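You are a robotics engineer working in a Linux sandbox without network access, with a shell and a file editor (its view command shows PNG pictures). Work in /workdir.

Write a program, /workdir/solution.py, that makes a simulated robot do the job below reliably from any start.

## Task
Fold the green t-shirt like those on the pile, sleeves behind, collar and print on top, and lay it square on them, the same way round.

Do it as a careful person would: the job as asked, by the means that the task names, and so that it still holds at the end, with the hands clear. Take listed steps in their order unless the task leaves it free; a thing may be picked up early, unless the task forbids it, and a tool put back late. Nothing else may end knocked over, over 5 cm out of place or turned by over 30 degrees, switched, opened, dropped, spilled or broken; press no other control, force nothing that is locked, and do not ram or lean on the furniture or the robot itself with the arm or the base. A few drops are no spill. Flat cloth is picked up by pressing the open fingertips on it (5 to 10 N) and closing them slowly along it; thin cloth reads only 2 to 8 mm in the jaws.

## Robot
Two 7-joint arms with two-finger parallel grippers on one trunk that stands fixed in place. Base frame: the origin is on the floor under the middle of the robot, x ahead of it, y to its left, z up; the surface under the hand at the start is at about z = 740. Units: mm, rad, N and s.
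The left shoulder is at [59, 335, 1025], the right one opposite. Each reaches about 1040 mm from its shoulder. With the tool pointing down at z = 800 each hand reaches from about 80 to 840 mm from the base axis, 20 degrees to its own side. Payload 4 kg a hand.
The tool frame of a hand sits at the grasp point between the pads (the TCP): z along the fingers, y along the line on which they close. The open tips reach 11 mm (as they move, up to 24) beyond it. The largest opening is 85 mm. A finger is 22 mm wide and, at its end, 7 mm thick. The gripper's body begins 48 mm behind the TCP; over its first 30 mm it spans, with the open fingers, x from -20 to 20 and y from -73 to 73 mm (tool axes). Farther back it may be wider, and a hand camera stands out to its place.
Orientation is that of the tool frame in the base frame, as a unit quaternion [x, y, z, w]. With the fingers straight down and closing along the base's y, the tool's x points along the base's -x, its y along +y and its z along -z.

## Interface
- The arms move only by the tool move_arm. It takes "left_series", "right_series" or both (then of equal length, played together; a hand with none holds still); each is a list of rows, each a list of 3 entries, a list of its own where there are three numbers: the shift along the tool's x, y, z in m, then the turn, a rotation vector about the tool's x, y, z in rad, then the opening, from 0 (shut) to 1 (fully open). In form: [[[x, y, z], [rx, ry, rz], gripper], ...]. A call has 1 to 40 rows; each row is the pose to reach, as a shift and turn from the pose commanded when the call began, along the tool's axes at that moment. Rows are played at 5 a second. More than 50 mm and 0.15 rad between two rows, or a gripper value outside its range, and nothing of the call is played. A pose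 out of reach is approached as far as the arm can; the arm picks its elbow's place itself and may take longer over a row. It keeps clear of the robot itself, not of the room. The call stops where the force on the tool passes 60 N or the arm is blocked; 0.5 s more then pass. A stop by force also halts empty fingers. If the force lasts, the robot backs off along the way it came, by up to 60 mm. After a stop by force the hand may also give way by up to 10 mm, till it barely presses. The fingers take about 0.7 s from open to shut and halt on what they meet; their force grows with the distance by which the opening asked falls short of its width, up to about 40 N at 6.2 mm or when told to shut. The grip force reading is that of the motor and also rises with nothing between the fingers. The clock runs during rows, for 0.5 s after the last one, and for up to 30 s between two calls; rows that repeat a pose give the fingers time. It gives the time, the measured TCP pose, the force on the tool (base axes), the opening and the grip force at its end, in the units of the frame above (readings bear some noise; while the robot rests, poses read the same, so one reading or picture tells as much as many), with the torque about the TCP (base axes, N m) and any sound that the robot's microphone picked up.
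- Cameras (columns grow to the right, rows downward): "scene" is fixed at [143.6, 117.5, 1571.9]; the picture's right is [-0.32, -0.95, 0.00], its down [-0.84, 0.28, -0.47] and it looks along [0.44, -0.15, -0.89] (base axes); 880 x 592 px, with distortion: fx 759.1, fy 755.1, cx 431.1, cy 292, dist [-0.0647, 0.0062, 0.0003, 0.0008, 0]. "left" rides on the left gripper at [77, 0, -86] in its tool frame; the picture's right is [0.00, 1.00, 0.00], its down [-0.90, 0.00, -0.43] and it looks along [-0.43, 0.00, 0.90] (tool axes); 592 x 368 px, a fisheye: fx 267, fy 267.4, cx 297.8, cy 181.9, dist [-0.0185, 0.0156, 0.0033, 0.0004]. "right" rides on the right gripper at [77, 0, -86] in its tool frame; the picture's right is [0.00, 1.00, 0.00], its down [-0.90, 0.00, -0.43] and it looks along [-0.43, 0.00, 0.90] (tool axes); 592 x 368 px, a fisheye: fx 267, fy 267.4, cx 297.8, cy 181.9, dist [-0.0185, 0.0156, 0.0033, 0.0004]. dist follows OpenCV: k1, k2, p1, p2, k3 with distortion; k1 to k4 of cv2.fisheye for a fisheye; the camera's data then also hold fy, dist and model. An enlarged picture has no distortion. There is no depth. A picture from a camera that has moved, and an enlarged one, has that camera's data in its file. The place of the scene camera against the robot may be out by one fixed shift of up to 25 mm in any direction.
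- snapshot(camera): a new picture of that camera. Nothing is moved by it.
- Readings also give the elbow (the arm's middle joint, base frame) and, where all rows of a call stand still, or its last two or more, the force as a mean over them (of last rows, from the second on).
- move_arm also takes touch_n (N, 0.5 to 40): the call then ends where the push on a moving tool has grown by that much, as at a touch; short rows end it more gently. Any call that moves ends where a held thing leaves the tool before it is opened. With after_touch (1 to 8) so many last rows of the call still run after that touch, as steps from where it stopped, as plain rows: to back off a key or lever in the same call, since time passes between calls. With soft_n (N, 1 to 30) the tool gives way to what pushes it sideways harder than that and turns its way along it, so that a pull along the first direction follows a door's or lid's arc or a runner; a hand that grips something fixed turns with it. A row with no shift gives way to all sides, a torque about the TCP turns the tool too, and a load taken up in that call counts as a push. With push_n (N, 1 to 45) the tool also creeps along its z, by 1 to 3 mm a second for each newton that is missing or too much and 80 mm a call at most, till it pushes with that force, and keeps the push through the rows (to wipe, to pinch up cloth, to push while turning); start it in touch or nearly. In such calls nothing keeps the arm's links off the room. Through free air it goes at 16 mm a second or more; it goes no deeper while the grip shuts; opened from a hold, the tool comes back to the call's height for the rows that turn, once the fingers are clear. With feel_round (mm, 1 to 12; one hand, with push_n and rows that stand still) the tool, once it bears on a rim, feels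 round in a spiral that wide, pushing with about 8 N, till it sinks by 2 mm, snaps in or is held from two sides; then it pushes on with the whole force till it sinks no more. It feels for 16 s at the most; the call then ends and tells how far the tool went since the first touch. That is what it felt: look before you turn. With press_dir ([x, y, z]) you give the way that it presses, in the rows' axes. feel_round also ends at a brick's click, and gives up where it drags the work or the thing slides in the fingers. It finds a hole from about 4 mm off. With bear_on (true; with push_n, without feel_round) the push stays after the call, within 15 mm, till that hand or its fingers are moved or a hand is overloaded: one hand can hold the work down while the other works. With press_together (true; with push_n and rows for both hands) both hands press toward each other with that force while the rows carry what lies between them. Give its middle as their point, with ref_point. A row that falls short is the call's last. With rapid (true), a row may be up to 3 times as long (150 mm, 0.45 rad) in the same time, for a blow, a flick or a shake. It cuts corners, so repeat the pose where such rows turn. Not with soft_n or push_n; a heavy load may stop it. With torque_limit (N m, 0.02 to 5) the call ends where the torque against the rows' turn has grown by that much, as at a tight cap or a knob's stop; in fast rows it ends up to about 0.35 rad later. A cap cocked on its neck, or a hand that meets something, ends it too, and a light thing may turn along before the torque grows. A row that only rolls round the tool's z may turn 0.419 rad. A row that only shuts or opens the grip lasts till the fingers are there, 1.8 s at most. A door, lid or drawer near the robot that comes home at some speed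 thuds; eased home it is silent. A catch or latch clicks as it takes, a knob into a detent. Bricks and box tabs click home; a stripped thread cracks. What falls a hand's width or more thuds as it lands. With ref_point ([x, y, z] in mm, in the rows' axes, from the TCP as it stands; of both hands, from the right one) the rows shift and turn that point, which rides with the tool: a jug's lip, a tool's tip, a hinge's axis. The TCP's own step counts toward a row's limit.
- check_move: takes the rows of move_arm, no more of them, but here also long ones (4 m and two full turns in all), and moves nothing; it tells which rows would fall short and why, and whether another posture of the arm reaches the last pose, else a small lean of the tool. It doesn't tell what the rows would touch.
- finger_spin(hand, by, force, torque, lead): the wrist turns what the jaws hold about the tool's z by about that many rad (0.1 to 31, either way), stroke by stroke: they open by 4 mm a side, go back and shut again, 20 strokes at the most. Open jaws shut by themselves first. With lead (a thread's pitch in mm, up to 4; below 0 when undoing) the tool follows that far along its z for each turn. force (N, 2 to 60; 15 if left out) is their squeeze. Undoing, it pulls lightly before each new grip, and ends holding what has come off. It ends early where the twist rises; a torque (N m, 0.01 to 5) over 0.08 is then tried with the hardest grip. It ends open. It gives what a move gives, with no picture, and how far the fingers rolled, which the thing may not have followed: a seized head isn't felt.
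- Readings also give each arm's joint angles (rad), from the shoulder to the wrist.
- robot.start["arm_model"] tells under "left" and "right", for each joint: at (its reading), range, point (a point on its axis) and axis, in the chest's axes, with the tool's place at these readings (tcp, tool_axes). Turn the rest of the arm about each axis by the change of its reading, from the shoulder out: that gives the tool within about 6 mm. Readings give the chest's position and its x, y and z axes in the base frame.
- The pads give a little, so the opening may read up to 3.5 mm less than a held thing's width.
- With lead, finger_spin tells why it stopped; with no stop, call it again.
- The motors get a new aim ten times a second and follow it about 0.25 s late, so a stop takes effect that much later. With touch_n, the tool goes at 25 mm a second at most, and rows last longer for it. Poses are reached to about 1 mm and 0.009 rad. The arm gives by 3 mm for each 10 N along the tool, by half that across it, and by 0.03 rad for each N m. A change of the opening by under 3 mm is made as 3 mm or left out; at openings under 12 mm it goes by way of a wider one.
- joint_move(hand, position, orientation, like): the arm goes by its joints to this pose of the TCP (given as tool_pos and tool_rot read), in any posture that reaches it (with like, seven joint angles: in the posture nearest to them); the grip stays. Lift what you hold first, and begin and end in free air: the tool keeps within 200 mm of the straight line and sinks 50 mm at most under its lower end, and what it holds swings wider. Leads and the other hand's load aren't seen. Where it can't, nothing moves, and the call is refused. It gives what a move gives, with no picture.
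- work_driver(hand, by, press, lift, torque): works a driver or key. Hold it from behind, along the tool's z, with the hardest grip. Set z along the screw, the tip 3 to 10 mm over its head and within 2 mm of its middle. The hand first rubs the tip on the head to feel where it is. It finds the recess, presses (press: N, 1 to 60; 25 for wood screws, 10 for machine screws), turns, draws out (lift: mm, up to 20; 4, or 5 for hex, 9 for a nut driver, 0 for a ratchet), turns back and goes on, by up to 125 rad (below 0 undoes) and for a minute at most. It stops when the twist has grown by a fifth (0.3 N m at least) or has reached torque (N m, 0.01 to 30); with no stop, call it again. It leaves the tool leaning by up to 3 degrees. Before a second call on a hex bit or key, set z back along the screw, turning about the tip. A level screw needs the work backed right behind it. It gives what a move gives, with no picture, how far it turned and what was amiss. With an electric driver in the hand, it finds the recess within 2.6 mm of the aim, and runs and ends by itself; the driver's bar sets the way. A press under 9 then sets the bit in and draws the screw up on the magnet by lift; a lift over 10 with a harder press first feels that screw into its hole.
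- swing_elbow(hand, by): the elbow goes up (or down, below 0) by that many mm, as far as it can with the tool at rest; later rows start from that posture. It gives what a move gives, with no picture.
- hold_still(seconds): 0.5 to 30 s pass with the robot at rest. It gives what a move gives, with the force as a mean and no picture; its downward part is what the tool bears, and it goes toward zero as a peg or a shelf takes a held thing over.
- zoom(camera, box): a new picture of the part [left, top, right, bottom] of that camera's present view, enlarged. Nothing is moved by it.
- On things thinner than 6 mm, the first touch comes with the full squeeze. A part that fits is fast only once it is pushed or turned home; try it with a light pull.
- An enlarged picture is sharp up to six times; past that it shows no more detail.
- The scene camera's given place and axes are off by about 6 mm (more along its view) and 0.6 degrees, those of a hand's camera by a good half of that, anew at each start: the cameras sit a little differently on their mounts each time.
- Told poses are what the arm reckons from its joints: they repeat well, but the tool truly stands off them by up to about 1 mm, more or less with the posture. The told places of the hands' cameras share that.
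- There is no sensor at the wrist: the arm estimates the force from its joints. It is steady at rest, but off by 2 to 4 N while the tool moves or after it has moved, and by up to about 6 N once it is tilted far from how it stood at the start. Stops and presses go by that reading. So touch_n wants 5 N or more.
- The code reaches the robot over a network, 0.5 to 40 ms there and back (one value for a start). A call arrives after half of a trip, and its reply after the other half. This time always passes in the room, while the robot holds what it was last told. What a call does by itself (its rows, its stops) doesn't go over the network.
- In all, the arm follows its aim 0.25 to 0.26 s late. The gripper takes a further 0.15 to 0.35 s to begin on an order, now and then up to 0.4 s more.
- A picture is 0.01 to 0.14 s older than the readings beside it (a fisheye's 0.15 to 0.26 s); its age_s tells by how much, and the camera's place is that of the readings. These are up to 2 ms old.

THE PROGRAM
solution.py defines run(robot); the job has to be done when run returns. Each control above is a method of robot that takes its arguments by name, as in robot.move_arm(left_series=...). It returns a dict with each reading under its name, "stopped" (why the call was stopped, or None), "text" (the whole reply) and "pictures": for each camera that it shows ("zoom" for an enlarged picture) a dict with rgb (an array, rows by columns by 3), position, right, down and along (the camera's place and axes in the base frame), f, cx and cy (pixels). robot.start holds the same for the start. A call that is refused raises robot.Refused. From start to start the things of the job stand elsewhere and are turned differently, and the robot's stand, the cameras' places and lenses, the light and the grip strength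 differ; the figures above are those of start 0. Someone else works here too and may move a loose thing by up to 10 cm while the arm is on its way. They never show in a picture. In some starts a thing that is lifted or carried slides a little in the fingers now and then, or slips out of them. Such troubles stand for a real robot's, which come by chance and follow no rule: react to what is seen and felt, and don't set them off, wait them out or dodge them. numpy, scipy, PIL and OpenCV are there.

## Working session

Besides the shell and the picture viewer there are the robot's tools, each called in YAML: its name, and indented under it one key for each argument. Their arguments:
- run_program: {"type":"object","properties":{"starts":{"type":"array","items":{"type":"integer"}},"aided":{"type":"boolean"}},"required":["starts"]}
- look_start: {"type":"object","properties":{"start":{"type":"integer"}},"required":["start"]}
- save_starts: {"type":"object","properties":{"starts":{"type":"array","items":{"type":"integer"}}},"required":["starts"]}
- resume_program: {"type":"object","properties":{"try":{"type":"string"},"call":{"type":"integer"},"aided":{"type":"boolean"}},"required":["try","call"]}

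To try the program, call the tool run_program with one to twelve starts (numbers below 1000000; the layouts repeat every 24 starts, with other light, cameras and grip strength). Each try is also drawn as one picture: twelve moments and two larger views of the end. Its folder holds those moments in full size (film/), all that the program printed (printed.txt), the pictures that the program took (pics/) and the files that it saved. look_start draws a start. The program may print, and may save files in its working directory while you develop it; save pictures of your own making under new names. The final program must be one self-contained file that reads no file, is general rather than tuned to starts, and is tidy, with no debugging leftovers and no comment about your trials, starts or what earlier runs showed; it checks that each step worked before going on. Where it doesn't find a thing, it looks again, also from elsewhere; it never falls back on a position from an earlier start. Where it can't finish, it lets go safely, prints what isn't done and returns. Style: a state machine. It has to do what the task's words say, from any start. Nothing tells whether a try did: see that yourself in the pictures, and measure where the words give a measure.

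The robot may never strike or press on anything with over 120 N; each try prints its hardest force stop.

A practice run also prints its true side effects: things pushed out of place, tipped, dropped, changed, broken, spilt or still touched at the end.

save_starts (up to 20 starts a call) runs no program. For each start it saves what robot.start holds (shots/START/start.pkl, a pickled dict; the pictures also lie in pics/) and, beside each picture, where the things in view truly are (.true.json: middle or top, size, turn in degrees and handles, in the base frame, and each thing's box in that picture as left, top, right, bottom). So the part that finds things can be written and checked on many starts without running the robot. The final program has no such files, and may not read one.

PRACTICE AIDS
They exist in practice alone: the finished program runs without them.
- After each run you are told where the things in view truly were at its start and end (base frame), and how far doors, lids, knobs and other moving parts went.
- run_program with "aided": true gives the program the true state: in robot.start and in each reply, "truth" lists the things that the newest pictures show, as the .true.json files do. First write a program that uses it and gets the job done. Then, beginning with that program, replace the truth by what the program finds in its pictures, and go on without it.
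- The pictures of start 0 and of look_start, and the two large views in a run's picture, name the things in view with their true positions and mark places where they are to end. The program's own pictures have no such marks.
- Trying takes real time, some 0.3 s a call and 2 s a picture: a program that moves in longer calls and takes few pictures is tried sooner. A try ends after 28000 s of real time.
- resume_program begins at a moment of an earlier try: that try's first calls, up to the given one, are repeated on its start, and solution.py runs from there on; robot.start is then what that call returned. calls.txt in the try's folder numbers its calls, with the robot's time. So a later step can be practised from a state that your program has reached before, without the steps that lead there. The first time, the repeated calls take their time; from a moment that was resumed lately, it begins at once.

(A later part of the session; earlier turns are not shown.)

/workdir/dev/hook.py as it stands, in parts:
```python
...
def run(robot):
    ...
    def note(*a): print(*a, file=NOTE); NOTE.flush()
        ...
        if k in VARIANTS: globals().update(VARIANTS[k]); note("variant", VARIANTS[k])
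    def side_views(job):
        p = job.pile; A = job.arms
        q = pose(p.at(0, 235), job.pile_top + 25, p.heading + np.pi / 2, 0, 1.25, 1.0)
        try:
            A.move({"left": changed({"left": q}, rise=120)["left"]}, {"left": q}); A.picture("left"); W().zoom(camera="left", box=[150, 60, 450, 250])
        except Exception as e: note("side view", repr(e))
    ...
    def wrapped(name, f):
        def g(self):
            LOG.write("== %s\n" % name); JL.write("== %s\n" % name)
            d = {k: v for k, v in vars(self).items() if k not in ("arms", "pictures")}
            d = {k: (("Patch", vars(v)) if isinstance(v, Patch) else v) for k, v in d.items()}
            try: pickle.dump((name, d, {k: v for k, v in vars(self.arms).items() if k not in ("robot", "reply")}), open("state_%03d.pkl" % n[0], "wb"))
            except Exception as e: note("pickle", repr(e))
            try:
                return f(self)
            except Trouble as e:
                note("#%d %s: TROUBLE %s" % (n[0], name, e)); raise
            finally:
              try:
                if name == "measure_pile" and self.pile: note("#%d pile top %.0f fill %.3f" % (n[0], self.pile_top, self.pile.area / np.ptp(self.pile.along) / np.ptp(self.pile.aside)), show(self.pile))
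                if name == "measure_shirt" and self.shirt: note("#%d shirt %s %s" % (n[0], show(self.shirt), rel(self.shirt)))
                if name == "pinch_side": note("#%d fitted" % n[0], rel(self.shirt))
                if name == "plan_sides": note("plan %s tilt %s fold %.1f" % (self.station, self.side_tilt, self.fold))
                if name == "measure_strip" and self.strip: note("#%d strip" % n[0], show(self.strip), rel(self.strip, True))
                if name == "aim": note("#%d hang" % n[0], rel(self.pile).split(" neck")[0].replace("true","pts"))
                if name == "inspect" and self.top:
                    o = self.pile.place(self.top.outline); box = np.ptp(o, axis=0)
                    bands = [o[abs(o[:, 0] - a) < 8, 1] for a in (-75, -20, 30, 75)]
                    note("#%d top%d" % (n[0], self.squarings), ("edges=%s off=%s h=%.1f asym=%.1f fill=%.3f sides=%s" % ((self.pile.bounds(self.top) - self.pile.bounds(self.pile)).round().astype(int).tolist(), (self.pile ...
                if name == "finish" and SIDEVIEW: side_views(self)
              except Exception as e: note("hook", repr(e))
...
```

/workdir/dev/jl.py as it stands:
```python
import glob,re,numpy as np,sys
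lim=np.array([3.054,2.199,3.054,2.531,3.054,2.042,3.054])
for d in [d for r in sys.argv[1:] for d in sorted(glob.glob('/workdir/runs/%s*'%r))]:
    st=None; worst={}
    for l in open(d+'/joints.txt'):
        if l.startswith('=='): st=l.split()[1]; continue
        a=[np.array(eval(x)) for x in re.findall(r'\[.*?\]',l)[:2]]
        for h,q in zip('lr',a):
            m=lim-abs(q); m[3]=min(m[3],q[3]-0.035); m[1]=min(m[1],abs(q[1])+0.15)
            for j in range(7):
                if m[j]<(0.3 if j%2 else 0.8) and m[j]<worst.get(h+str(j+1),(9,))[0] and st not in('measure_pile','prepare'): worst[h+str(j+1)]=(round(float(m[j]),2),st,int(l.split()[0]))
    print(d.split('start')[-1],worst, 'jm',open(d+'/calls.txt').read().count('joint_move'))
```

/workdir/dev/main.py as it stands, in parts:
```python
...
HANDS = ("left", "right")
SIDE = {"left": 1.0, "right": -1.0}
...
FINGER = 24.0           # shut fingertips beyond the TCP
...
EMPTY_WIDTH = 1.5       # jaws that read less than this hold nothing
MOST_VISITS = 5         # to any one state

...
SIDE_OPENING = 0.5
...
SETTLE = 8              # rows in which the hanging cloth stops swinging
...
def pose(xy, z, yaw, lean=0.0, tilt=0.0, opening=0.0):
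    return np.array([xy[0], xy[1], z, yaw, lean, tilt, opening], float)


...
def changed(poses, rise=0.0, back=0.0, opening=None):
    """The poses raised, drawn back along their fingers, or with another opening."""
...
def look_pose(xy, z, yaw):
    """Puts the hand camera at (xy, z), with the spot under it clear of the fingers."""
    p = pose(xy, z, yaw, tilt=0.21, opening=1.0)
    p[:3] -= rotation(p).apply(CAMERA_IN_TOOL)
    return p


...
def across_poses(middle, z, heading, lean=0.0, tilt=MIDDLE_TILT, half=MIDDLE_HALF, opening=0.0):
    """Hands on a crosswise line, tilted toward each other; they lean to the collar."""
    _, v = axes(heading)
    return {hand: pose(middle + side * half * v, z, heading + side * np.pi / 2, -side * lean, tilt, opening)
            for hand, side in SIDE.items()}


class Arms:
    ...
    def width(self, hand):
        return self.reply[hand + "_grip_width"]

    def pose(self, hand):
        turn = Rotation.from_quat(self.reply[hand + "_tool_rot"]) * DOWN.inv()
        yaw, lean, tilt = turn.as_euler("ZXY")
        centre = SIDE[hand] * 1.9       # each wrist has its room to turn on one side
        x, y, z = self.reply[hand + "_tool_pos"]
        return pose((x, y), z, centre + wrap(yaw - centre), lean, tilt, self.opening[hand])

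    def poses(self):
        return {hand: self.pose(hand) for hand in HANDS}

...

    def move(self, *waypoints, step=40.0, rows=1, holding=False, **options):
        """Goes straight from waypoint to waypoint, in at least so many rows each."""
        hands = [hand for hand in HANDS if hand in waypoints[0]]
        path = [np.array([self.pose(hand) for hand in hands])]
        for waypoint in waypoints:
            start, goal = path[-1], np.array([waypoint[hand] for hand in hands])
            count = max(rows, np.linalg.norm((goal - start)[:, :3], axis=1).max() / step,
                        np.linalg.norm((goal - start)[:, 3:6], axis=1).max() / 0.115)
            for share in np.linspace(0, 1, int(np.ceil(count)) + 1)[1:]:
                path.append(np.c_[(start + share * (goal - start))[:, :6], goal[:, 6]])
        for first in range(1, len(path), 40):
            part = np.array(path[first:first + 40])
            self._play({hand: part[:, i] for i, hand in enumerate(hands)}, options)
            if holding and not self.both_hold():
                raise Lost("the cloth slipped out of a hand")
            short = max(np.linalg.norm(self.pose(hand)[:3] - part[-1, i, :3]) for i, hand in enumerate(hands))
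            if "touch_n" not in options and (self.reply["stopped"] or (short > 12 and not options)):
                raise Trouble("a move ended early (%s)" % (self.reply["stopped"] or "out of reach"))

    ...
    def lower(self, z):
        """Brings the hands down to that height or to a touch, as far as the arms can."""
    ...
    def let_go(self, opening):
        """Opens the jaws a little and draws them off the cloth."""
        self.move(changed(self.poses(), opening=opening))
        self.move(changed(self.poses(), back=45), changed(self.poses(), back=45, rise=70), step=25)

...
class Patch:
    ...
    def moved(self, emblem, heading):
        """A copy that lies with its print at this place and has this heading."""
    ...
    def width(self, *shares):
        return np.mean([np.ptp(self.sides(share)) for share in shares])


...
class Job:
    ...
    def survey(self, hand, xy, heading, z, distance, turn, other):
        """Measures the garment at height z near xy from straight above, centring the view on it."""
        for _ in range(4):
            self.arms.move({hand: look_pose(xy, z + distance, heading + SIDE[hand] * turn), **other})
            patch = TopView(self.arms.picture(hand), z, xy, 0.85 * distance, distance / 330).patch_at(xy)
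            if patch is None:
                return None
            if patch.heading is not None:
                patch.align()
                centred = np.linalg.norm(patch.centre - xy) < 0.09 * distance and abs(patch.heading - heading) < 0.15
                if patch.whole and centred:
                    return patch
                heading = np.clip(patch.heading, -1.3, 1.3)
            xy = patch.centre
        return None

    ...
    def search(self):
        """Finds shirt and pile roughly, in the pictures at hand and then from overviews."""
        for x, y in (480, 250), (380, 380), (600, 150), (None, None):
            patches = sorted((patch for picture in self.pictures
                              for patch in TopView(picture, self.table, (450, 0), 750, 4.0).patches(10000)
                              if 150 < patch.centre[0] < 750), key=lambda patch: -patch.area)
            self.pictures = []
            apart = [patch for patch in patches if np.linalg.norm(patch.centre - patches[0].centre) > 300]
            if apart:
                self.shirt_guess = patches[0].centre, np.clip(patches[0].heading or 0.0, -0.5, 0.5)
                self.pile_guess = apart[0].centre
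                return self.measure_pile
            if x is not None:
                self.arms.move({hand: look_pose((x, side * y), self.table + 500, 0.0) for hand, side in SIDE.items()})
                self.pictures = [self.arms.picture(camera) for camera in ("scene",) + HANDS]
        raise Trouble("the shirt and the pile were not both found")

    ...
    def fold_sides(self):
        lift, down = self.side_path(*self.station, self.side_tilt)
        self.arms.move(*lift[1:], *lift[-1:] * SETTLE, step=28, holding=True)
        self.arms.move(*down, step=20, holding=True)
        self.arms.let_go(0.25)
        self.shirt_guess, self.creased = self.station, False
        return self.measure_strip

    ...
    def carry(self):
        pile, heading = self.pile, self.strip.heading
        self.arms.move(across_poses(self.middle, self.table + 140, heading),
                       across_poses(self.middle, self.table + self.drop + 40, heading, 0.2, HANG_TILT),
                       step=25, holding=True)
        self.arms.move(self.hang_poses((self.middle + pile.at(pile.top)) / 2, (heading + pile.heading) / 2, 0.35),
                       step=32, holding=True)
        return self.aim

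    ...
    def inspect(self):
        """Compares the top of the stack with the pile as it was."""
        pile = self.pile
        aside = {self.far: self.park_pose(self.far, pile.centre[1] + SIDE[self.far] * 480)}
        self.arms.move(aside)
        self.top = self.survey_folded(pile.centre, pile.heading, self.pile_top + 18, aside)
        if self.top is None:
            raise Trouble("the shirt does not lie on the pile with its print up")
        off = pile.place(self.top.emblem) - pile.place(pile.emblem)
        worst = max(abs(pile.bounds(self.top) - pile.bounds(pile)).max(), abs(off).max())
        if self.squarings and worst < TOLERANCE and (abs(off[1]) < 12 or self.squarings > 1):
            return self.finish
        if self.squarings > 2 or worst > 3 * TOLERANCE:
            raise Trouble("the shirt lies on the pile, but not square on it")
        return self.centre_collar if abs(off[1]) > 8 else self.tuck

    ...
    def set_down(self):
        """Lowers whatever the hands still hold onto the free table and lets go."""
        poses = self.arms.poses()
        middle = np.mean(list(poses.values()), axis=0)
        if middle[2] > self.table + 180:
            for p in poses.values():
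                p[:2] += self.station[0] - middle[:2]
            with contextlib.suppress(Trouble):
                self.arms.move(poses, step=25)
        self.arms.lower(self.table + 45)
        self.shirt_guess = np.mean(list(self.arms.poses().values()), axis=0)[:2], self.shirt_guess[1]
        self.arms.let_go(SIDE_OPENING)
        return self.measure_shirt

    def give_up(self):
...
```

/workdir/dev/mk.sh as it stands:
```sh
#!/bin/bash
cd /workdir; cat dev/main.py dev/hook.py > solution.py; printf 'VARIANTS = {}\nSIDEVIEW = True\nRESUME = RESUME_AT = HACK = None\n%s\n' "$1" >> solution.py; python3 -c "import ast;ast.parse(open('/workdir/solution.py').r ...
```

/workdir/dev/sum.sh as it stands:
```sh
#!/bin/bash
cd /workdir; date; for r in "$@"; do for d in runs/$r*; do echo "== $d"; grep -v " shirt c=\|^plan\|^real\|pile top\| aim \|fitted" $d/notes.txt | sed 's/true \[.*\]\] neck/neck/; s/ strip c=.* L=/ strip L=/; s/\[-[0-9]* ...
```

run_program:
  starts: [2011,2013,2014,2022,2006,2004,2002,2009,2016,2021,2023,2012]
  aided: true

```text
start 2011: the program ran to its end; ended at 161 s after 86 calls; force stops 0; side effects: none; picture: runs/025_start2011/film.png
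truly, at the start (base frame, mm): green t-shirt middle [519.0, 43.0, 742.0], its own corners (two of the hem, then the upper outer ends) [[307.0, 234.0, 742.0], [271.0, -97.0, 742.0], [606.0, -220.0, 743.0], [660.0, 282.0, 743.0]], the middle of its top edge [721.0, 21.0, 742.0], 100% lying open; folded green t-shirt middle [421.0, -449.0, 792.0], turned -90.0 degrees; folded green t-shirt middle [427.0, -455.0, 771.0], turned -89.0 degrees; folded green t-shirt middle [430.0, -451.0, 750.0], turned -91.0 degrees
truly, at the end (base frame, mm): green t-shirt middle [411.0, -445.0, 815.0], its own corners (two of the hem, then the upper outer ends) [[518.0, -413.0, 809.0], [499.0, -458.0, 819.0], [470.0, -444.0, 826.0], [460.0, -491.0, 826.0]], the middle of its top edge [520.0, -440.0, 808.0], 27% lying open; folded green t-shirt middle [421.0, -449.0, 792.0], turned -90.0 degrees; folded green t-shirt middle [427.0, -455.0, 771.0], turned -89.0 degrees; folded green t-shirt middle [430.0, -451.0, 750.0], turned -91.0 degrees
The shirt is folded and lies square on the pile.

start 2013: the program ran to its end; ended at 165 s after 88 calls; force stops 0; side effects: none; picture: runs/025_start2013/film.png
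truly, at the start (base frame, mm): green t-shirt middle [486.0, 81.0, 742.0], its own corners (two of the hem, then the upper outer ends) [[238.0, 222.0, 742.0], [274.0, -109.0, 742.0], [627.0, -158.0, 743.0], [573.0, 344.0, 743.0]], the middle of its top edge [688.0, 102.0, 742.0], 100% lying open; folded green t-shirt middle [371.0, -349.0, 792.0], turned -90.0 degrees; folded green t-shirt middle [377.0, -355.0, 771.0], turned -89.0 degrees; folded green t-shirt middle [380.0, -350.0, 750.0], turned -91.0 degrees; fusilli box middle [837.0, 530.0, 832.0], turned -99.0 degrees
truly, at the end (base frame, mm): green t-shirt middle [362.0, -340.0, 818.0], its own corners (two of the hem, then the upper outer ends) [[457.0, -309.0, 810.0], [433.0, -367.0, 815.0], [413.0, -330.0, 830.0], [425.0, -368.0, 829.0]], the middle of its top edge [473.0, -349.0, 804.0], 27% lying open; folded green t-shirt middle [371.0, -349.0, 792.0], turned -90.0 degrees; folded green t-shirt middle [377.0, -355.0, 771.0], turned -89.0 degrees; folded green t-shirt middle [380.0, -350.0, 750.0], turned -91.0 degrees
The shirt is folded and lies square on the pile.

start 2014: the program ran to its end; ended at 150 s after 85 calls; force stops 0; side effects: none; picture: runs/025_start2014/film.png
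truly, at the start (base frame, mm): green t-shirt middle [509.0, -11.0, 742.0], its own corners (two of the hem, then the upper outer ends) [[264.0, 135.0, 742.0], [292.0, -197.0, 742.0], [645.0, -253.0, 743.0], [602.0, 250.0, 743.0]], the middle of its top edge [711.0, 6.0, 742.0], 100% lying open; folded green t-shirt middle [421.0, -399.0, 792.0], turned -90.0 degrees; folded green t-shirt middle [427.0, -405.0, 771.0], turned -89.0 degrees; folded green t-shirt middle [430.0, -400.0, 750.0], turned -91.0 degrees
truly, at the end (base frame, mm): green t-shirt middle [410.0, -396.0, 815.0], its own corners (two of the hem, then the upper outer ends) [[514.0, -364.0, 807.0], [498.0, -409.0, 809.0], [465.0, -379.0, 823.0], [459.0, -431.0, 822.0]], the middle of its top edge [517.0, -386.0, 804.0], 28% lying open; folded green t-shirt middle [421.0, -399.0, 792.0], turned -90.0 degrees; folded green t-shirt middle [427.0, -405.0, 771.0], turned -89.0 degrees; folded green t-shirt middle [430.0, -400.0, 750.0], turned -91.0 degrees
The shirt is folded and lies square on the pile.

start 2022: the program ran to its end; ended at 155 s after 83 calls; force stops 0; side effects: none; picture: runs/025_start2022/film.png
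truly, at the start (base frame, mm): green t-shirt middle [545.0, 120.0, 742.0], its own corners (two of the hem, then the upper outer ends) [[334.0, 312.0, 742.0], [296.0, -18.0, 742.0], [630.0, -143.0, 743.0], [688.0, 358.0, 743.0]], the middle of its top edge [747.0, 97.0, 742.0], 100% lying open; folded green t-shirt middle [421.0, -349.0, 792.0], turned -90.0 degrees; folded green t-shirt middle [427.0, -355.0, 771.0], turned -89.0 degrees; folded green t-shirt middle [430.0, -350.0, 750.0], turned -91.0 degrees
truly, at the end (base frame, mm): green t-shirt middle [412.0, -347.0, 816.0], its own corners (two of the hem, then the upper outer ends) [[494.0, -339.0, 815.0], [497.0, -364.0, 812.0], [473.0, -322.0, 823.0], [469.0, -382.0, 833.0]], the middle of its top edge [518.0, -354.0, 804.0], 27% lying open; folded green t-shirt middle [421.0, -349.0, 792.0], turned -90.0 degrees; folded green t-shirt middle [427.0, -355.0, 771.0], turned -89.0 degrees; folded green t-shirt middle [430.0, -350.0, 750.0], turned -91.0 degrees
The shirt is folded and lies square on the pile.

start 2006: the program ran to its end; ended at 159 s after 86 calls; force stops 0; side effects: none; picture: runs/025_start2006/film.png
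truly, at the start (base frame, mm): green t-shirt middle [516.0, 72.0, 742.0], its own corners (two of the hem, then the upper outer ends) [[275.0, 225.0, 742.0], [295.0, -107.0, 742.0], [645.0, -173.0, 743.0], [615.0, 331.0, 743.0]], the middle of its top edge [719.0, 84.0, 742.0], 100% lying open; folded green t-shirt middle [371.0, -349.0, 792.0], turned -90.0 degrees; folded green t-shirt middle [377.0, -355.0, 771.0], turned -89.0 degrees; folded green t-shirt middle [380.0, -351.0, 750.0], turned -91.0 degrees; fusilli box middle [837.0, 530.0, 832.0], turned -99.0 degrees
truly, at the end (base frame, mm): green t-shirt middle [364.0, -348.0, 815.0], its own corners (two of the hem, then the upper outer ends) [[455.0, -314.0, 809.0], [444.0, -379.0, 821.0], [406.0, -330.0, 813.0], [423.0, -379.0, 831.0]], the middle of its top edge [481.0, -357.0, 804.0], 28% lying open; folded green t-shirt middle [371.0, -349.0, 792.0], turned -90.0 degrees; folded green t-shirt middle [377.0, -355.0, 771.0], turned -89.0 degrees; folded green t-shirt middle [380.0, -351.0, 750.0], turned -91.0 degrees
The shirt is folded and lies square on the pile.

start 2004: the program ran to its end; ended at 163 s after 90 calls; force stops 0; side effects: none; picture: runs/025_start2004/film.png
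truly, at the start (base frame, mm): green t-shirt middle [548.0, 178.0, 742.0], its own corners (two of the hem, then the upper outer ends) [[343.0, 376.0, 742.0], [295.0, 47.0, 742.0], [625.0, -88.0, 743.0], [698.0, 411.0, 743.0]], the middle of its top edge [749.0, 149.0, 742.0], 100% lying open; folded green t-shirt middle [421.0, -299.0, 792.0], turned -90.0 degrees; folded green t-shirt middle [427.0, -305.0, 771.0], turned -89.0 degrees; folded green t-shirt middle [430.0, -301.0, 750.0], turned -91.0 degrees
truly, at the end (base frame, mm): green t-shirt middle [407.0, -297.0, 817.0], its own corners (two of the hem, then the upper outer ends) [[493.0, -281.0, 814.0], [485.0, -322.0, 809.0], [458.0, -294.0, 816.0], [465.0, -340.0, 832.0]], the middle of its top edge [520.0, -300.0, 804.0], 26% lying open; folded green t-shirt middle [421.0, -299.0, 792.0], turned -90.0 degrees; folded green t-shirt middle [427.0, -305.0, 771.0], turned -89.0 degrees; folded green t-shirt middle [430.0, -301.0, 750.0], turned -91.0 degrees
The shirt is folded and lies square on the pile.

start 2002: the program ran to its end; ended at 156 s after 89 calls; force stops 0; side effects: none; picture: runs/025_start2002/film.png
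truly, at the start (base frame, mm): green t-shirt middle [465.0, 26.0, 742.0], its own corners (two of the hem, then the upper outer ends) [[218.0, 168.0, 742.0], [251.0, -163.0, 742.0], [604.0, -214.0, 743.0], [554.0, 288.0, 743.0]], the middle of its top edge [667.0, 46.0, 742.0], 100% lying open; folded green t-shirt middle [371.0, -449.0, 792.0], turned -90.0 degrees; folded green t-shirt middle [377.0, -455.0, 771.0], turned -89.0 degrees; folded green t-shirt middle [380.0, -450.0, 750.0], turned -91.0 degrees
truly, at the end (base frame, mm): green t-shirt middle [354.0, -447.0, 815.0], its own corners (two of the hem, then the upper outer ends) [[431.0, -418.0, 813.0], [433.0, -469.0, 809.0], [403.0, -413.0, 818.0], [417.0, -481.0, 827.0]], the middle of its top edge [473.0, -452.0, 804.0], 29% lying open; folded green t-shirt middle [371.0, -449.0, 792.0], turned -90.0 degrees; folded green t-shirt middle [377.0, -455.0, 771.0], turned -89.0 degrees; folded green t-shirt middle [380.0, -450.0, 750.0], turned -91.0 degrees
The shirt is folded and lies square on the pile.

start 2009: the program ran to its end; ended at 163 s after 90 calls; force stops 0; side effects: none; picture: runs/025_start2009/film.png
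truly, at the start (base frame, mm): green t-shirt middle [557.0, 126.0, 742.0], its own corners (two of the hem, then the upper outer ends) [[310.0, 268.0, 742.0], [343.0, -63.0, 742.0], [696.0, -114.0, 743.0], [646.0, 388.0, 743.0]], the middle of its top edge [759.0, 146.0, 742.0], 100% lying open; folded green t-shirt middle [421.0, -349.0, 792.0], turned -90.0 degrees; folded green t-shirt middle [427.0, -355.0, 771.0], turned -89.0 degrees; folded green t-shirt middle [430.0, -351.0, 750.0], turned -91.0 degrees; fusilli box middle [887.0, 530.0, 832.0], turned -99.0 degrees
truly, at the end (base frame, mm): green t-shirt middle [405.0, -347.0, 815.0], its own corners (two of the hem, then the upper outer ends) [[499.0, -310.0, 805.0], [489.0, -370.0, 810.0], [467.0, -327.0, 815.0], [458.0, -392.0, 831.0]], the middle of its top edge [522.0, -355.0, 804.0], 27% lying open; folded green t-shirt middle [421.0, -349.0, 792.0], turned -90.0 degrees; folded green t-shirt middle [427.0, -355.0, 771.0], turned -89.0 degrees; folded green t-shirt middle [430.0, -351.0, 750.0], turned -91.0 degrees
The shirt is folded and lies square on the pile.

start 2016: the program ran to its end; ended at 151 s after 82 calls; force stops 0; side effects: none; picture: runs/025_start2016/film.png
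truly, at the start (base frame, mm): green t-shirt middle [532.0, -47.0, 742.0], its own corners (two of the hem, then the upper outer ends) [[297.0, 115.0, 742.0], [304.0, -218.0, 742.0], [652.0, -296.0, 742.0], [642.0, 208.0, 743.0]], the middle of its top edge [735.0, -42.0, 742.0], 100% lying open; folded green t-shirt middle [421.0, -449.0, 792.0], turned -90.0 degrees; folded green t-shirt middle [427.0, -455.0, 771.0], turned -89.0 degrees; folded green t-shirt middle [430.0, -450.0, 750.0], turned -91.0 degrees
truly, at the end (base frame, mm): green t-shirt middle [416.0, -447.0, 816.0], its own corners (two of the hem, then the upper outer ends) [[511.0, -421.0, 809.0], [505.0, -475.0, 814.0], [461.0, -414.0, 812.0], [476.0, -493.0, 833.0]], the middle of its top edge [523.0, -459.0, 804.0], 26% lying open; folded green t-shirt middle [421.0, -449.0, 792.0], turned -90.0 degrees; folded green t-shirt middle [427.0, -455.0, 771.0], turned -89.0 degrees; folded green t-shirt middle [430.0, -450.0, 750.0], turned -91.0 degrees
The shirt is folded and lies square on the pile.

start 2021: the program ran to its end; ended at 150 s after 82 calls; force stops 0; side effects: none; picture: runs/025_start2021/film.png
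truly, at the start (base frame, mm): green t-shirt middle [491.0, 35.0, 742.0], its own corners (two of the hem, then the upper outer ends) [[278.0, 224.0, 742.0], [243.0, -107.0, 742.0], [579.0, -228.0, 743.0], [632.0, 274.0, 743.0]], the middle of its top edge [693.0, 13.0, 742.0], 100% lying open; folded green t-shirt middle [371.0, -399.0, 792.0], turned -90.0 degrees; folded green t-shirt middle [377.0, -405.0, 771.0], turned -89.0 degrees; folded green t-shirt middle [380.0, -400.0, 750.0], turned -91.0 degrees
truly, at the end (base frame, mm): green t-shirt middle [367.0, -397.0, 816.0], its own corners (two of the hem, then the upper outer ends) [[467.0, -368.0, 811.0], [459.0, -412.0, 812.0], [419.0, -378.0, 812.0], [415.0, -450.0, 825.0]], the middle of its top edge [472.0, -397.0, 805.0], 26% lying open; folded green t-shirt middle [371.0, -399.0, 792.0], turned -90.0 degrees; folded green t-shirt middle [377.0, -405.0, 771.0], turned -89.0 degrees; folded green t-shirt middle [380.0, -400.0, 750.0], turned -91.0 degrees
The shirt is folded and lies square on the pile.

start 2023: the program ran to its end; ended at 157 s after 85 calls; force stops 0; side effects: none; picture: runs/025_start2023/film.png
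truly, at the start (base frame, mm): green t-shirt middle [546.0, 90.0, 742.0], its own corners (two of the hem, then the upper outer ends) [[369.0, 314.0, 742.0], [277.0, -6.0, 742.0], [587.0, -184.0, 743.0], [726.0, 301.0, 743.0]], the middle of its top edge [741.0, 34.0, 742.0], 100% lying open; folded green t-shirt middle [421.0, -349.0, 792.0], turned -90.0 degrees; folded green t-shirt middle [427.0, -355.0, 771.0], turned -89.0 degrees; folded green t-shirt middle [430.0, -351.0, 750.0], turned -91.0 degrees
truly, at the end (base frame, mm): green t-shirt middle [409.0, -346.0, 815.0], its own corners (two of the hem, then the upper outer ends) [[501.0, -299.0, 808.0], [491.0, -368.0, 818.0], [470.0, -331.0, 812.0], [472.0, -370.0, 827.0]], the middle of its top edge [526.0, -353.0, 804.0], 29% lying open; folded green t-shirt middle [421.0, -349.0, 792.0], turned -90.0 degrees; folded green t-shirt middle [430.0, -351.0, 750.0], turned -91.0 degrees
The shirt is folded and lies square on the pile.

start 2012: the program ran to its end; ended at 167 s after 86 calls; force stops 0; side effects: none; picture: runs/025_start2012/film.png
truly, at the start (base frame, mm): green t-shirt middle [505.0, 40.0, 742.0], its own corners (two of the hem, then the upper outer ends) [[240.0, 144.0, 742.0], [321.0, -179.0, 742.0], [678.0, -177.0, 743.0], [554.0, 313.0, 743.0]], the middle of its top edge [702.0, 90.0, 742.0], 100% lying open; folded green t-shirt middle [371.0, -399.0, 792.0], turned -90.0 degrees; folded green t-shirt middle [377.0, -405.0, 771.0], turned -89.0 degrees; folded green t-shirt middle [380.0, -400.0, 750.0], turned -91.0 degrees
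truly, at the end (base frame, mm): green t-shirt middle [359.0, -395.0, 815.0], its own corners (two of the hem, then the upper outer ends) [[450.0, -357.0, 810.0], [446.0, -412.0, 809.0], [413.0, -361.0, 820.0], [419.0, -412.0, 828.0]], the middle of its top edge [474.0, -398.0, 804.0], 29% lying open; folded green t-shirt middle [371.0, -399.0, 792.0], turned -90.0 degrees; folded green t-shirt middle [377.0, -405.0, 771.0], turned -89.0 degrees; folded green t-shirt middle [380.0, -400.0, 750.0], turned -91.0 degrees
The shirt is folded and lies square on the pile.
```

```bash
cd /workdir; dev/sum.sh 025 | grep -v "hang\|^#[23][0-9] strip\|top0"; python3 dev/jl.py 025
```

```text
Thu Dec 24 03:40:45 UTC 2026
== runs/025_start2002
#45 strip L=441 asym=2.1 emb=[114,0] sides=[[-91,92],[-94,94],[-95,93],[-91,90],[-85,90]] hem [-204,22] [-205,-23] sleeve [120,62] [139,-52] neck [221,-3] mid [22,2,747] top 764
#89 top1 edges=[-8,-1,1,4] off=[7,-5] h=-0.4 asym=3.1 fill=0.902 sides=[[-89,87],[-92,89],[-91,95],[-84,95]] hem [68,29] [69,-21] sleeve [40,35] [53,-32] neck [110,-4] mid [-8,2,815] top 838
== runs/025_start2004
#46 strip L=436 asym=3.7 emb=[111,-2] sides=[[-83,88],[-87,85],[-90,85],[-87,85],[-79,89]] hem [-209,24] [-205,-8] sleeve [119,69] [135,-46] neck [219,-1] mid [20,3,747] top 767
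#90 top1 edges=[-5,4,-1,0] off=[6,-4] h=0.4 asym=2.5 fill=0.897 sides=[[-80,83],[-83,83],[-85,87],[-83,89]] hem [80,16] [71,-24] sleeve [45,4] [51,-41] neck [107,-2] mid [-5,2,817] top 842
== runs/025_start2006
#46 strip L=446 asym=3.2 emb=[113,-1] sides=[[-93,94],[-94,93],[-95,93],[-93,92],[-83,94]] hem [-209,32] [-213,-25] sleeve [110,49] [135,-46] neck [215,-4] mid [16,3,747] top 765
#86 top1 edges=[0,-2,10,4] off=[8,-7] h=1.2 asym=3.2 fill=0.884 sides=[[-88,87],[-91,88],[-92,93],[-91,96]] hem [87,33] [74,-31] sleeve [37,18] [53,-31] neck [112,-10] mid [-4,1,815] top 839
== runs/025_start2009
#46 strip L=439 asym=3.2 emb=[112,-1] sides=[[-90,92],[-92,91],[-94,91],[-91,90],[-85,92]] hem [-207,34] [-206,-21] sleeve [120,61] [139,-52] neck [220,-4] mid [20,2,747] top 766
#90 top1 edges=[-7,1,0,4] off=[4,-6] h=-1.3 asym=3.0 fill=0.901 sides=[[-86,89],[-88,87],[-89,92],[-85,95]] hem [86,36] [75,-22] sleeve [54,20] [43,-44] neck [108,-8] mid [-8,2,815] top 838
== runs/025_start2011
#46 strip L=428 asym=3.1 emb=[108,6] sides=[[-88,90],[-89,89],[-92,89],[-92,89],[-87,91]] hem [-211,20] [-205,-31] sleeve [126,47] [132,-61] neck [218,3] mid [19,-1,747] top 766
#86 top1 edges=[-1,-1,0,11] off=[1,4] h=0.3 asym=2.8 fill=0.877 sides=[[-84,89],[-89,91],[-90,97],[-86,101]] hem [104,30] [85,-14] sleeve [56,0] [45,-47] neck [106,3] mid [-2,0,815] top 834
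== runs/025_start2012
#46 strip L=451 asym=3.2 emb=[113,-2] sides=[[-94,99],[-98,97],[-101,98],[-97,97],[-90,98]] hem [-213,43] [-206,-19] sleeve [113,56] [126,-44] neck [216,-3] mid [17,2,747] top 763
#86 top1 edges=[-2,0,3,6] off=[6,-1] h=1.2 asym=2.3 fill=0.905 sides=[[-92,95],[-93,97],[-90,99],[-90,99]] hem [84,41] [79,-13] sleeve [47,37] [52,-13] neck [107,0] mid [-7,5,815] top 837
== runs/025_start2013
#47 strip L=441 asym=3.1 emb=[114,4] sides=[[-93,94],[-95,95],[-99,96],[-96,94],[-86,94]] hem [-212,33] [-207,-39] sleeve [127,42] [135,-54] neck [215,-6] mid [18,-1,747] top 774
#87 top1 edges=[1,5,2,9] off=[12,5] h=-0.3 asym=2.2 fill=0.886 sides=[[-87,99],[-82,98],[-83,97],[-82,100]] hem [90,33] [65,-23] sleeve [46,13] [57,-24] neck [105,-6] mid [-4,4,818] top 845
== runs/025_start2014
#45 strip L=433 asym=2.5 emb=[109,4] sides=[[-90,90],[-92,92],[-96,93],[-95,91],[-90,94]] hem [-210,17] [-208,-30] sleeve [124,42] [129,-61] neck [216,-1] mid [17,-3,746] top 767
#85 top1 edges=[-2,-3,0,9] off=[1,6] h=1.0 asym=1.8 fill=0.881 sides=[[-85,92],[-89,95],[-91,97],[-91,100]] hem [100,30] [83,-14] sleeve [51,16] [43,-35] neck [103,8] mid [-4,0,815] top 834
== runs/025_start2016
#42 strip L=423 asym=3.3 emb=[110,0] sides=[[-84,88],[-85,84],[-87,84],[-85,84],[-79,86]] hem [-210,29] [-211,-13] sleeve [120,73] [129,-49] neck [216,4] mid [17,9,747] top 766
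#82 top1 edges=[6,4,3,-3] off=[10,-7] h=1.1 asym=2.7 fill=0.914 sides=[[-81,80],[-83,81],[-83,85],[-82,85]] hem [93,31] [87,-21] sleeve [44,39] [57,-39] neck [105,-6] mid [-1,7,816] top 840
== runs/025_start2021
#42 strip L=428 asym=3.7 emb=[109,6] sides=[[-83,86],[-86,86],[-88,86],[-87,85],[-79,89]] hem [-211,15] [-213,-26] sleeve [117,59] [134,-45] neck [215,5] mid [15,4,747] top 767
#82 top1 edges=[6,0,3,-3] off=[6,4] h=-0.2 asym=2.8 fill=0.904 sides=[[-82,84],[-85,81],[-86,85],[-85,85]] hem [98,29] [89,-14] sleeve [50,20] [44,-51] neck [102,0] mid [-2,3,816] top 837
== runs/025_start2022
#43 strip L=442 asym=3.0 emb=[112,-3] sides=[[-84,87],[-90,89],[-93,90],[-90,88],[-85,92]] hem [-210,22] [-212,-12] sleeve [113,68] [135,-49] neck [214,1] mid [15,5,747] top 764
#83 top1 edges=[-1,-7,-2,2] off=[3,-7] h=-2.3 asym=2.0 fill=0.878 sides=[[-84,88],[-91,90],[-97,94],[-96,92]] hem [75,9] [78,-15] sleeve [54,26] [49,-33] neck [99,-5] mid [-6,2,816] top 843
== runs/025_start2023
#45 strip L=442 asym=2.1 emb=[112,-1] sides=[[-93,92],[-94,94],[-95,95],[-94,94],[-90,95]] hem [-207,27] [-211,-24] sleeve [122,55] [134,-48] neck [216,-8] mid [17,2,747] top 765
#85 top1 edges=[-5,-2,4,13] off=[7,-8] h=1.6 asym=3.9 fill=0.877 sides=[[-93,90],[-93,92],[-93,101],[-88,104]] hem [86,48] [73,-20] sleeve [54,17] [54,-21] neck [109,-6] mid [-7,4,815] top 837
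2002 {'r2': (0.25, 'fold_sides', 23), 'r4': (0.29, 'fold_sides', 24), 'l4': (0.28, 'pinch_middle', 46)} jm 0
2004 {'r4': (-0.02, 'measure_strip', 29), 'r6': (0.1, 'measure_strip', 29), 'r7': (0.35, 'lay', 59)} jm 1
2006 {'l5': (0.22, 'measure_strip', 28), 'l4': (0.25, 'crease_hem', 33), 'r7': (0.41, 'lay', 59), 'r4': (0.26, 'lay', 59)} jm 1
2009 {'l5': (0.11, 'measure_strip', 28), 'l4': (0.26, 'crease_hem', 33), 'r7': (0.53, 'lay', 59)} jm 1
2011 {'r2': (0.22, 'fold_sides', 23), 'l7': (0.53, 'measure_strip', 42), 'l5': (0.42, 'measure_strip', 43), 'l4': (0.22, 'pinch_middle', 47), 'r7': (0.65, 'lay', 59)} jm 1
2012 {'r2': (0.29, 'fold_sides', 23), 'l4': (0.18, 'pinch_middle', 47), 'l7': (0.74, 'measure_strip', 42), 'l5': (0.47, 'measure_strip', 43)} jm 1
2013 {'l5': (0.16, 'measure_strip', 44), 'l4': (0.25, 'crease_hem', 33), 'r4': (0.24, 'lay', 60), 'r7': (0.7, 'lay', 62)} jm 2
2014 {'l4': (0.17, 'pinch_middle', 46)} jm 0
2016 {'l4': (0.29, 'pinch_middle', 47)} jm 0
2021 {'l4': (0.26, 'pinch_middle', 43)} jm 0
2022 {'l5': (0.21, 'measure_strip', 25), 'l4': (0.26, 'crease_hem', 30), 'r7': (0.56, 'lay', 56)} jm 1
2023 {'l4': (0.27, 'crease_hem', 32), 'r7': (0.42, 'lay', 58)} jm 0
```

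View /workdir/pics/o.png

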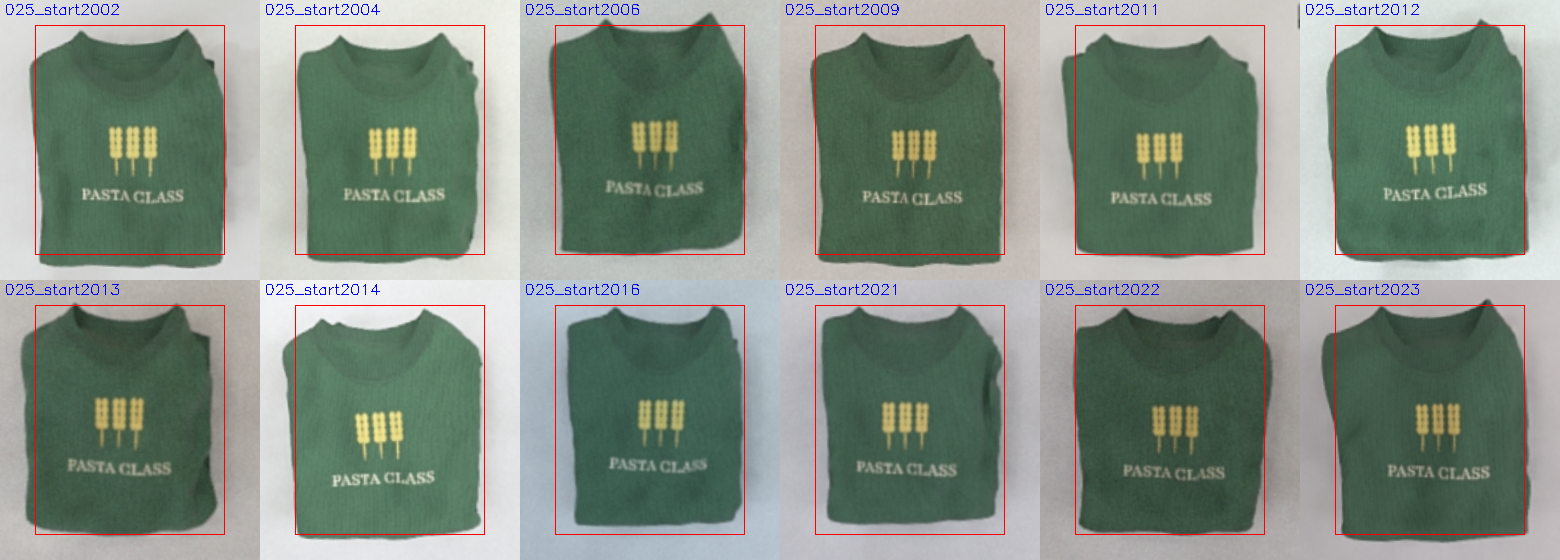

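```bash
cd /workdir; python3 - <<'E'
s=open('dev/main.py').read()
def rep(a,b,n=1):
    global s
    assert s.count(a)==n,(a,s.count(a))
    s=s.replace(a,b)
rep('''    def move(self, *waypoints, step=40.0, rows=1, holding=False, **options):
        """Goes straight from waypoint to waypoint, in at least so many rows each."""''',
'''    def move(self, *waypoints, step=40.0, rows=1, slack=12.0, holding=False, **options):
        """Goes straight through the waypoints, in at least so many rows each, to within the slack."""''')
rep("(short > 12 and not options)","(short > slack and not options)")
rep('''            self.arms.move({hand: look_pose(xy, z + distance, heading + SIDE[hand] * turn), **other})''',
'''            self.arms.move({hand: look_pose(xy, z + distance, heading + SIDE[hand] * turn), **other}, slack=np.inf)''')
rep('''                self.arms.move({hand: look_pose((x, side * y), self.table + 500, 0.0) for hand, side in SIDE.items()})
''','''                overview = {hand: look_pose((x, side * y), self.table + 500, 0.0) for hand, side in SIDE.items()}
                self.arms.move(overview, slack=np.inf)
''')
rep('''        self.arms.move(aside)
''','''        self.arms.move(aside, slack=np.inf)
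''')
rep('''        self.arms.move(*lift[1:], *lift[-1:] * SETTLE, step=28, holding=True)''',
'''        self.arms.move(changed(lift[0], rise=TEST_LIFT), step=20, holding=True)
        self.arms.move(*lift[1:], *lift[-1:] * SETTLE, step=28, holding=True)''')
rep('''        self.arms.move(across_poses(self.middle, self.table + 140, heading),
''','''        self.arms.move(across_poses(self.middle, self.table + FINGER + TEST_LIFT, heading), step=20, holding=True)
        self.arms.move(across_poses(self.middle, self.table + 140, heading),
''')
rep('''MOST_VISITS = 5 ''','''TEST_LIFT = 35.0        # cloth that slips out this low can be pinched again
MOST_VISITS = 5 ''')
rep('''        self.arms.lower(self.table + 45)
        self.shirt_guess = np.mean(list(self.arms.poses().values()), axis=0)[:2], self.shirt_guess[1]
        self.arms.let_go(SIDE_OPENING)
        return self.measure_shirt
''','''            self.shirt_guess = self.station
        self.arms.lower(self.table + FINGER + 10)
        self.arms.let_go(SIDE_OPENING)
        return self.measure_strip if self.strip else self.measure_shirt
''')
open('dev/main.py','w').write(s)

h=open('dev/hook.py').read()
h=h.replace('''            try:
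                return f(self)
''','''            if FAULTS.get(name): note("#%d fault before %s" % (n[0], name)); FAULTS[name].pop(0)(self)
            try:
                return f(self)
''')
h=h.replace('''    def side_views(job):''','''    def shift(attr, dx, dy):
        def f(job):
            p = getattr(job, attr); setattr(job, attr, p.moved(p.emblem + [dx, dy], p.heading))
        return f
    def blind(job): job.pictures = []
    def miss(job):
        real = job.arms.pinch
        def pinch():
            job.arms.pinch = real; A = job.arms
            A.move(changed(A.poses(), rise=25)); A.move(changed(A.poses(), opening=0.0), rows=4); note("empty widths", [A.width(h) for h in HANDS])
        job.arms.pinch = pinch
    def slip(hand, after):
        def f(job):
            A = job.arms; real = A._play; count = [0]
            def play(paths, options):
                count[0] += 1
                if count[0] <= after: return real(paths, options)
                A._play = real
                paths[hand][:2, 6] = 0.3; paths[hand][2:, 6] = 0.0
                real(paths, options)
                real({h: np.array([changed({h: A.pose(h)}, opening=0.0)[h]] * 4) for h in HANDS}, {}); note("slipped widths", [A.width(h) for h in HANDS])
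            A._play = play
        return f
    names = dict(shift=shift, blind=blind, miss=miss, slip=slip)
    FAULTS = {k: [eval(x, names) for x in v] for k, v in globals().get("FAULT", {}).items()}
    def side_views(job):''')
open('dev/hook.py','w').write(h)
E
awk 'length>120{print FILENAME": "FNR": "length}' dev/main.py
dev/mk.sh 'SIDEVIEW=False
VARIANTS={"2100":{"FAULT":{"search":["blind"],"plan_sides":["shift(\"shirt\",60,0)"]}},
"2101":{"FAULT":{"plan_sides":["shift(\"shirt\",-10,-70)"],"carry":["shift(\"pile\",60,50)"]}},
"2102":{"FAULT":{"pinch_middle":["shift(\"strip\",40,35)"],"carry":["shift(\"pile\",-70,-40)"]}},
"2103":{"FAULT":{"pinch_side":["miss"],"pinch_middle":["miss"]}},
"2104":{"FAULT":{"fold_sides":["slip(\"left\",0)"],"carry":["slip(\"right\",0)"]}},
"2105":{"FAULT":{"carry":["slip(\"left\",2)"]}},
"2106":{"FAULT":{"fold_sides":["slip(\"right\",1)"]}},
"2107":{"FAULT":{"plan_sides":["shift(\"shirt\",15,15)"],"carry":["shift(\"pile\",0,25)"]}},
"2108":{"FAULT":{"search":["blind"],"carry":["shift(\"pile\",95,0)"]}},
}'
```

```text
(no output)
```

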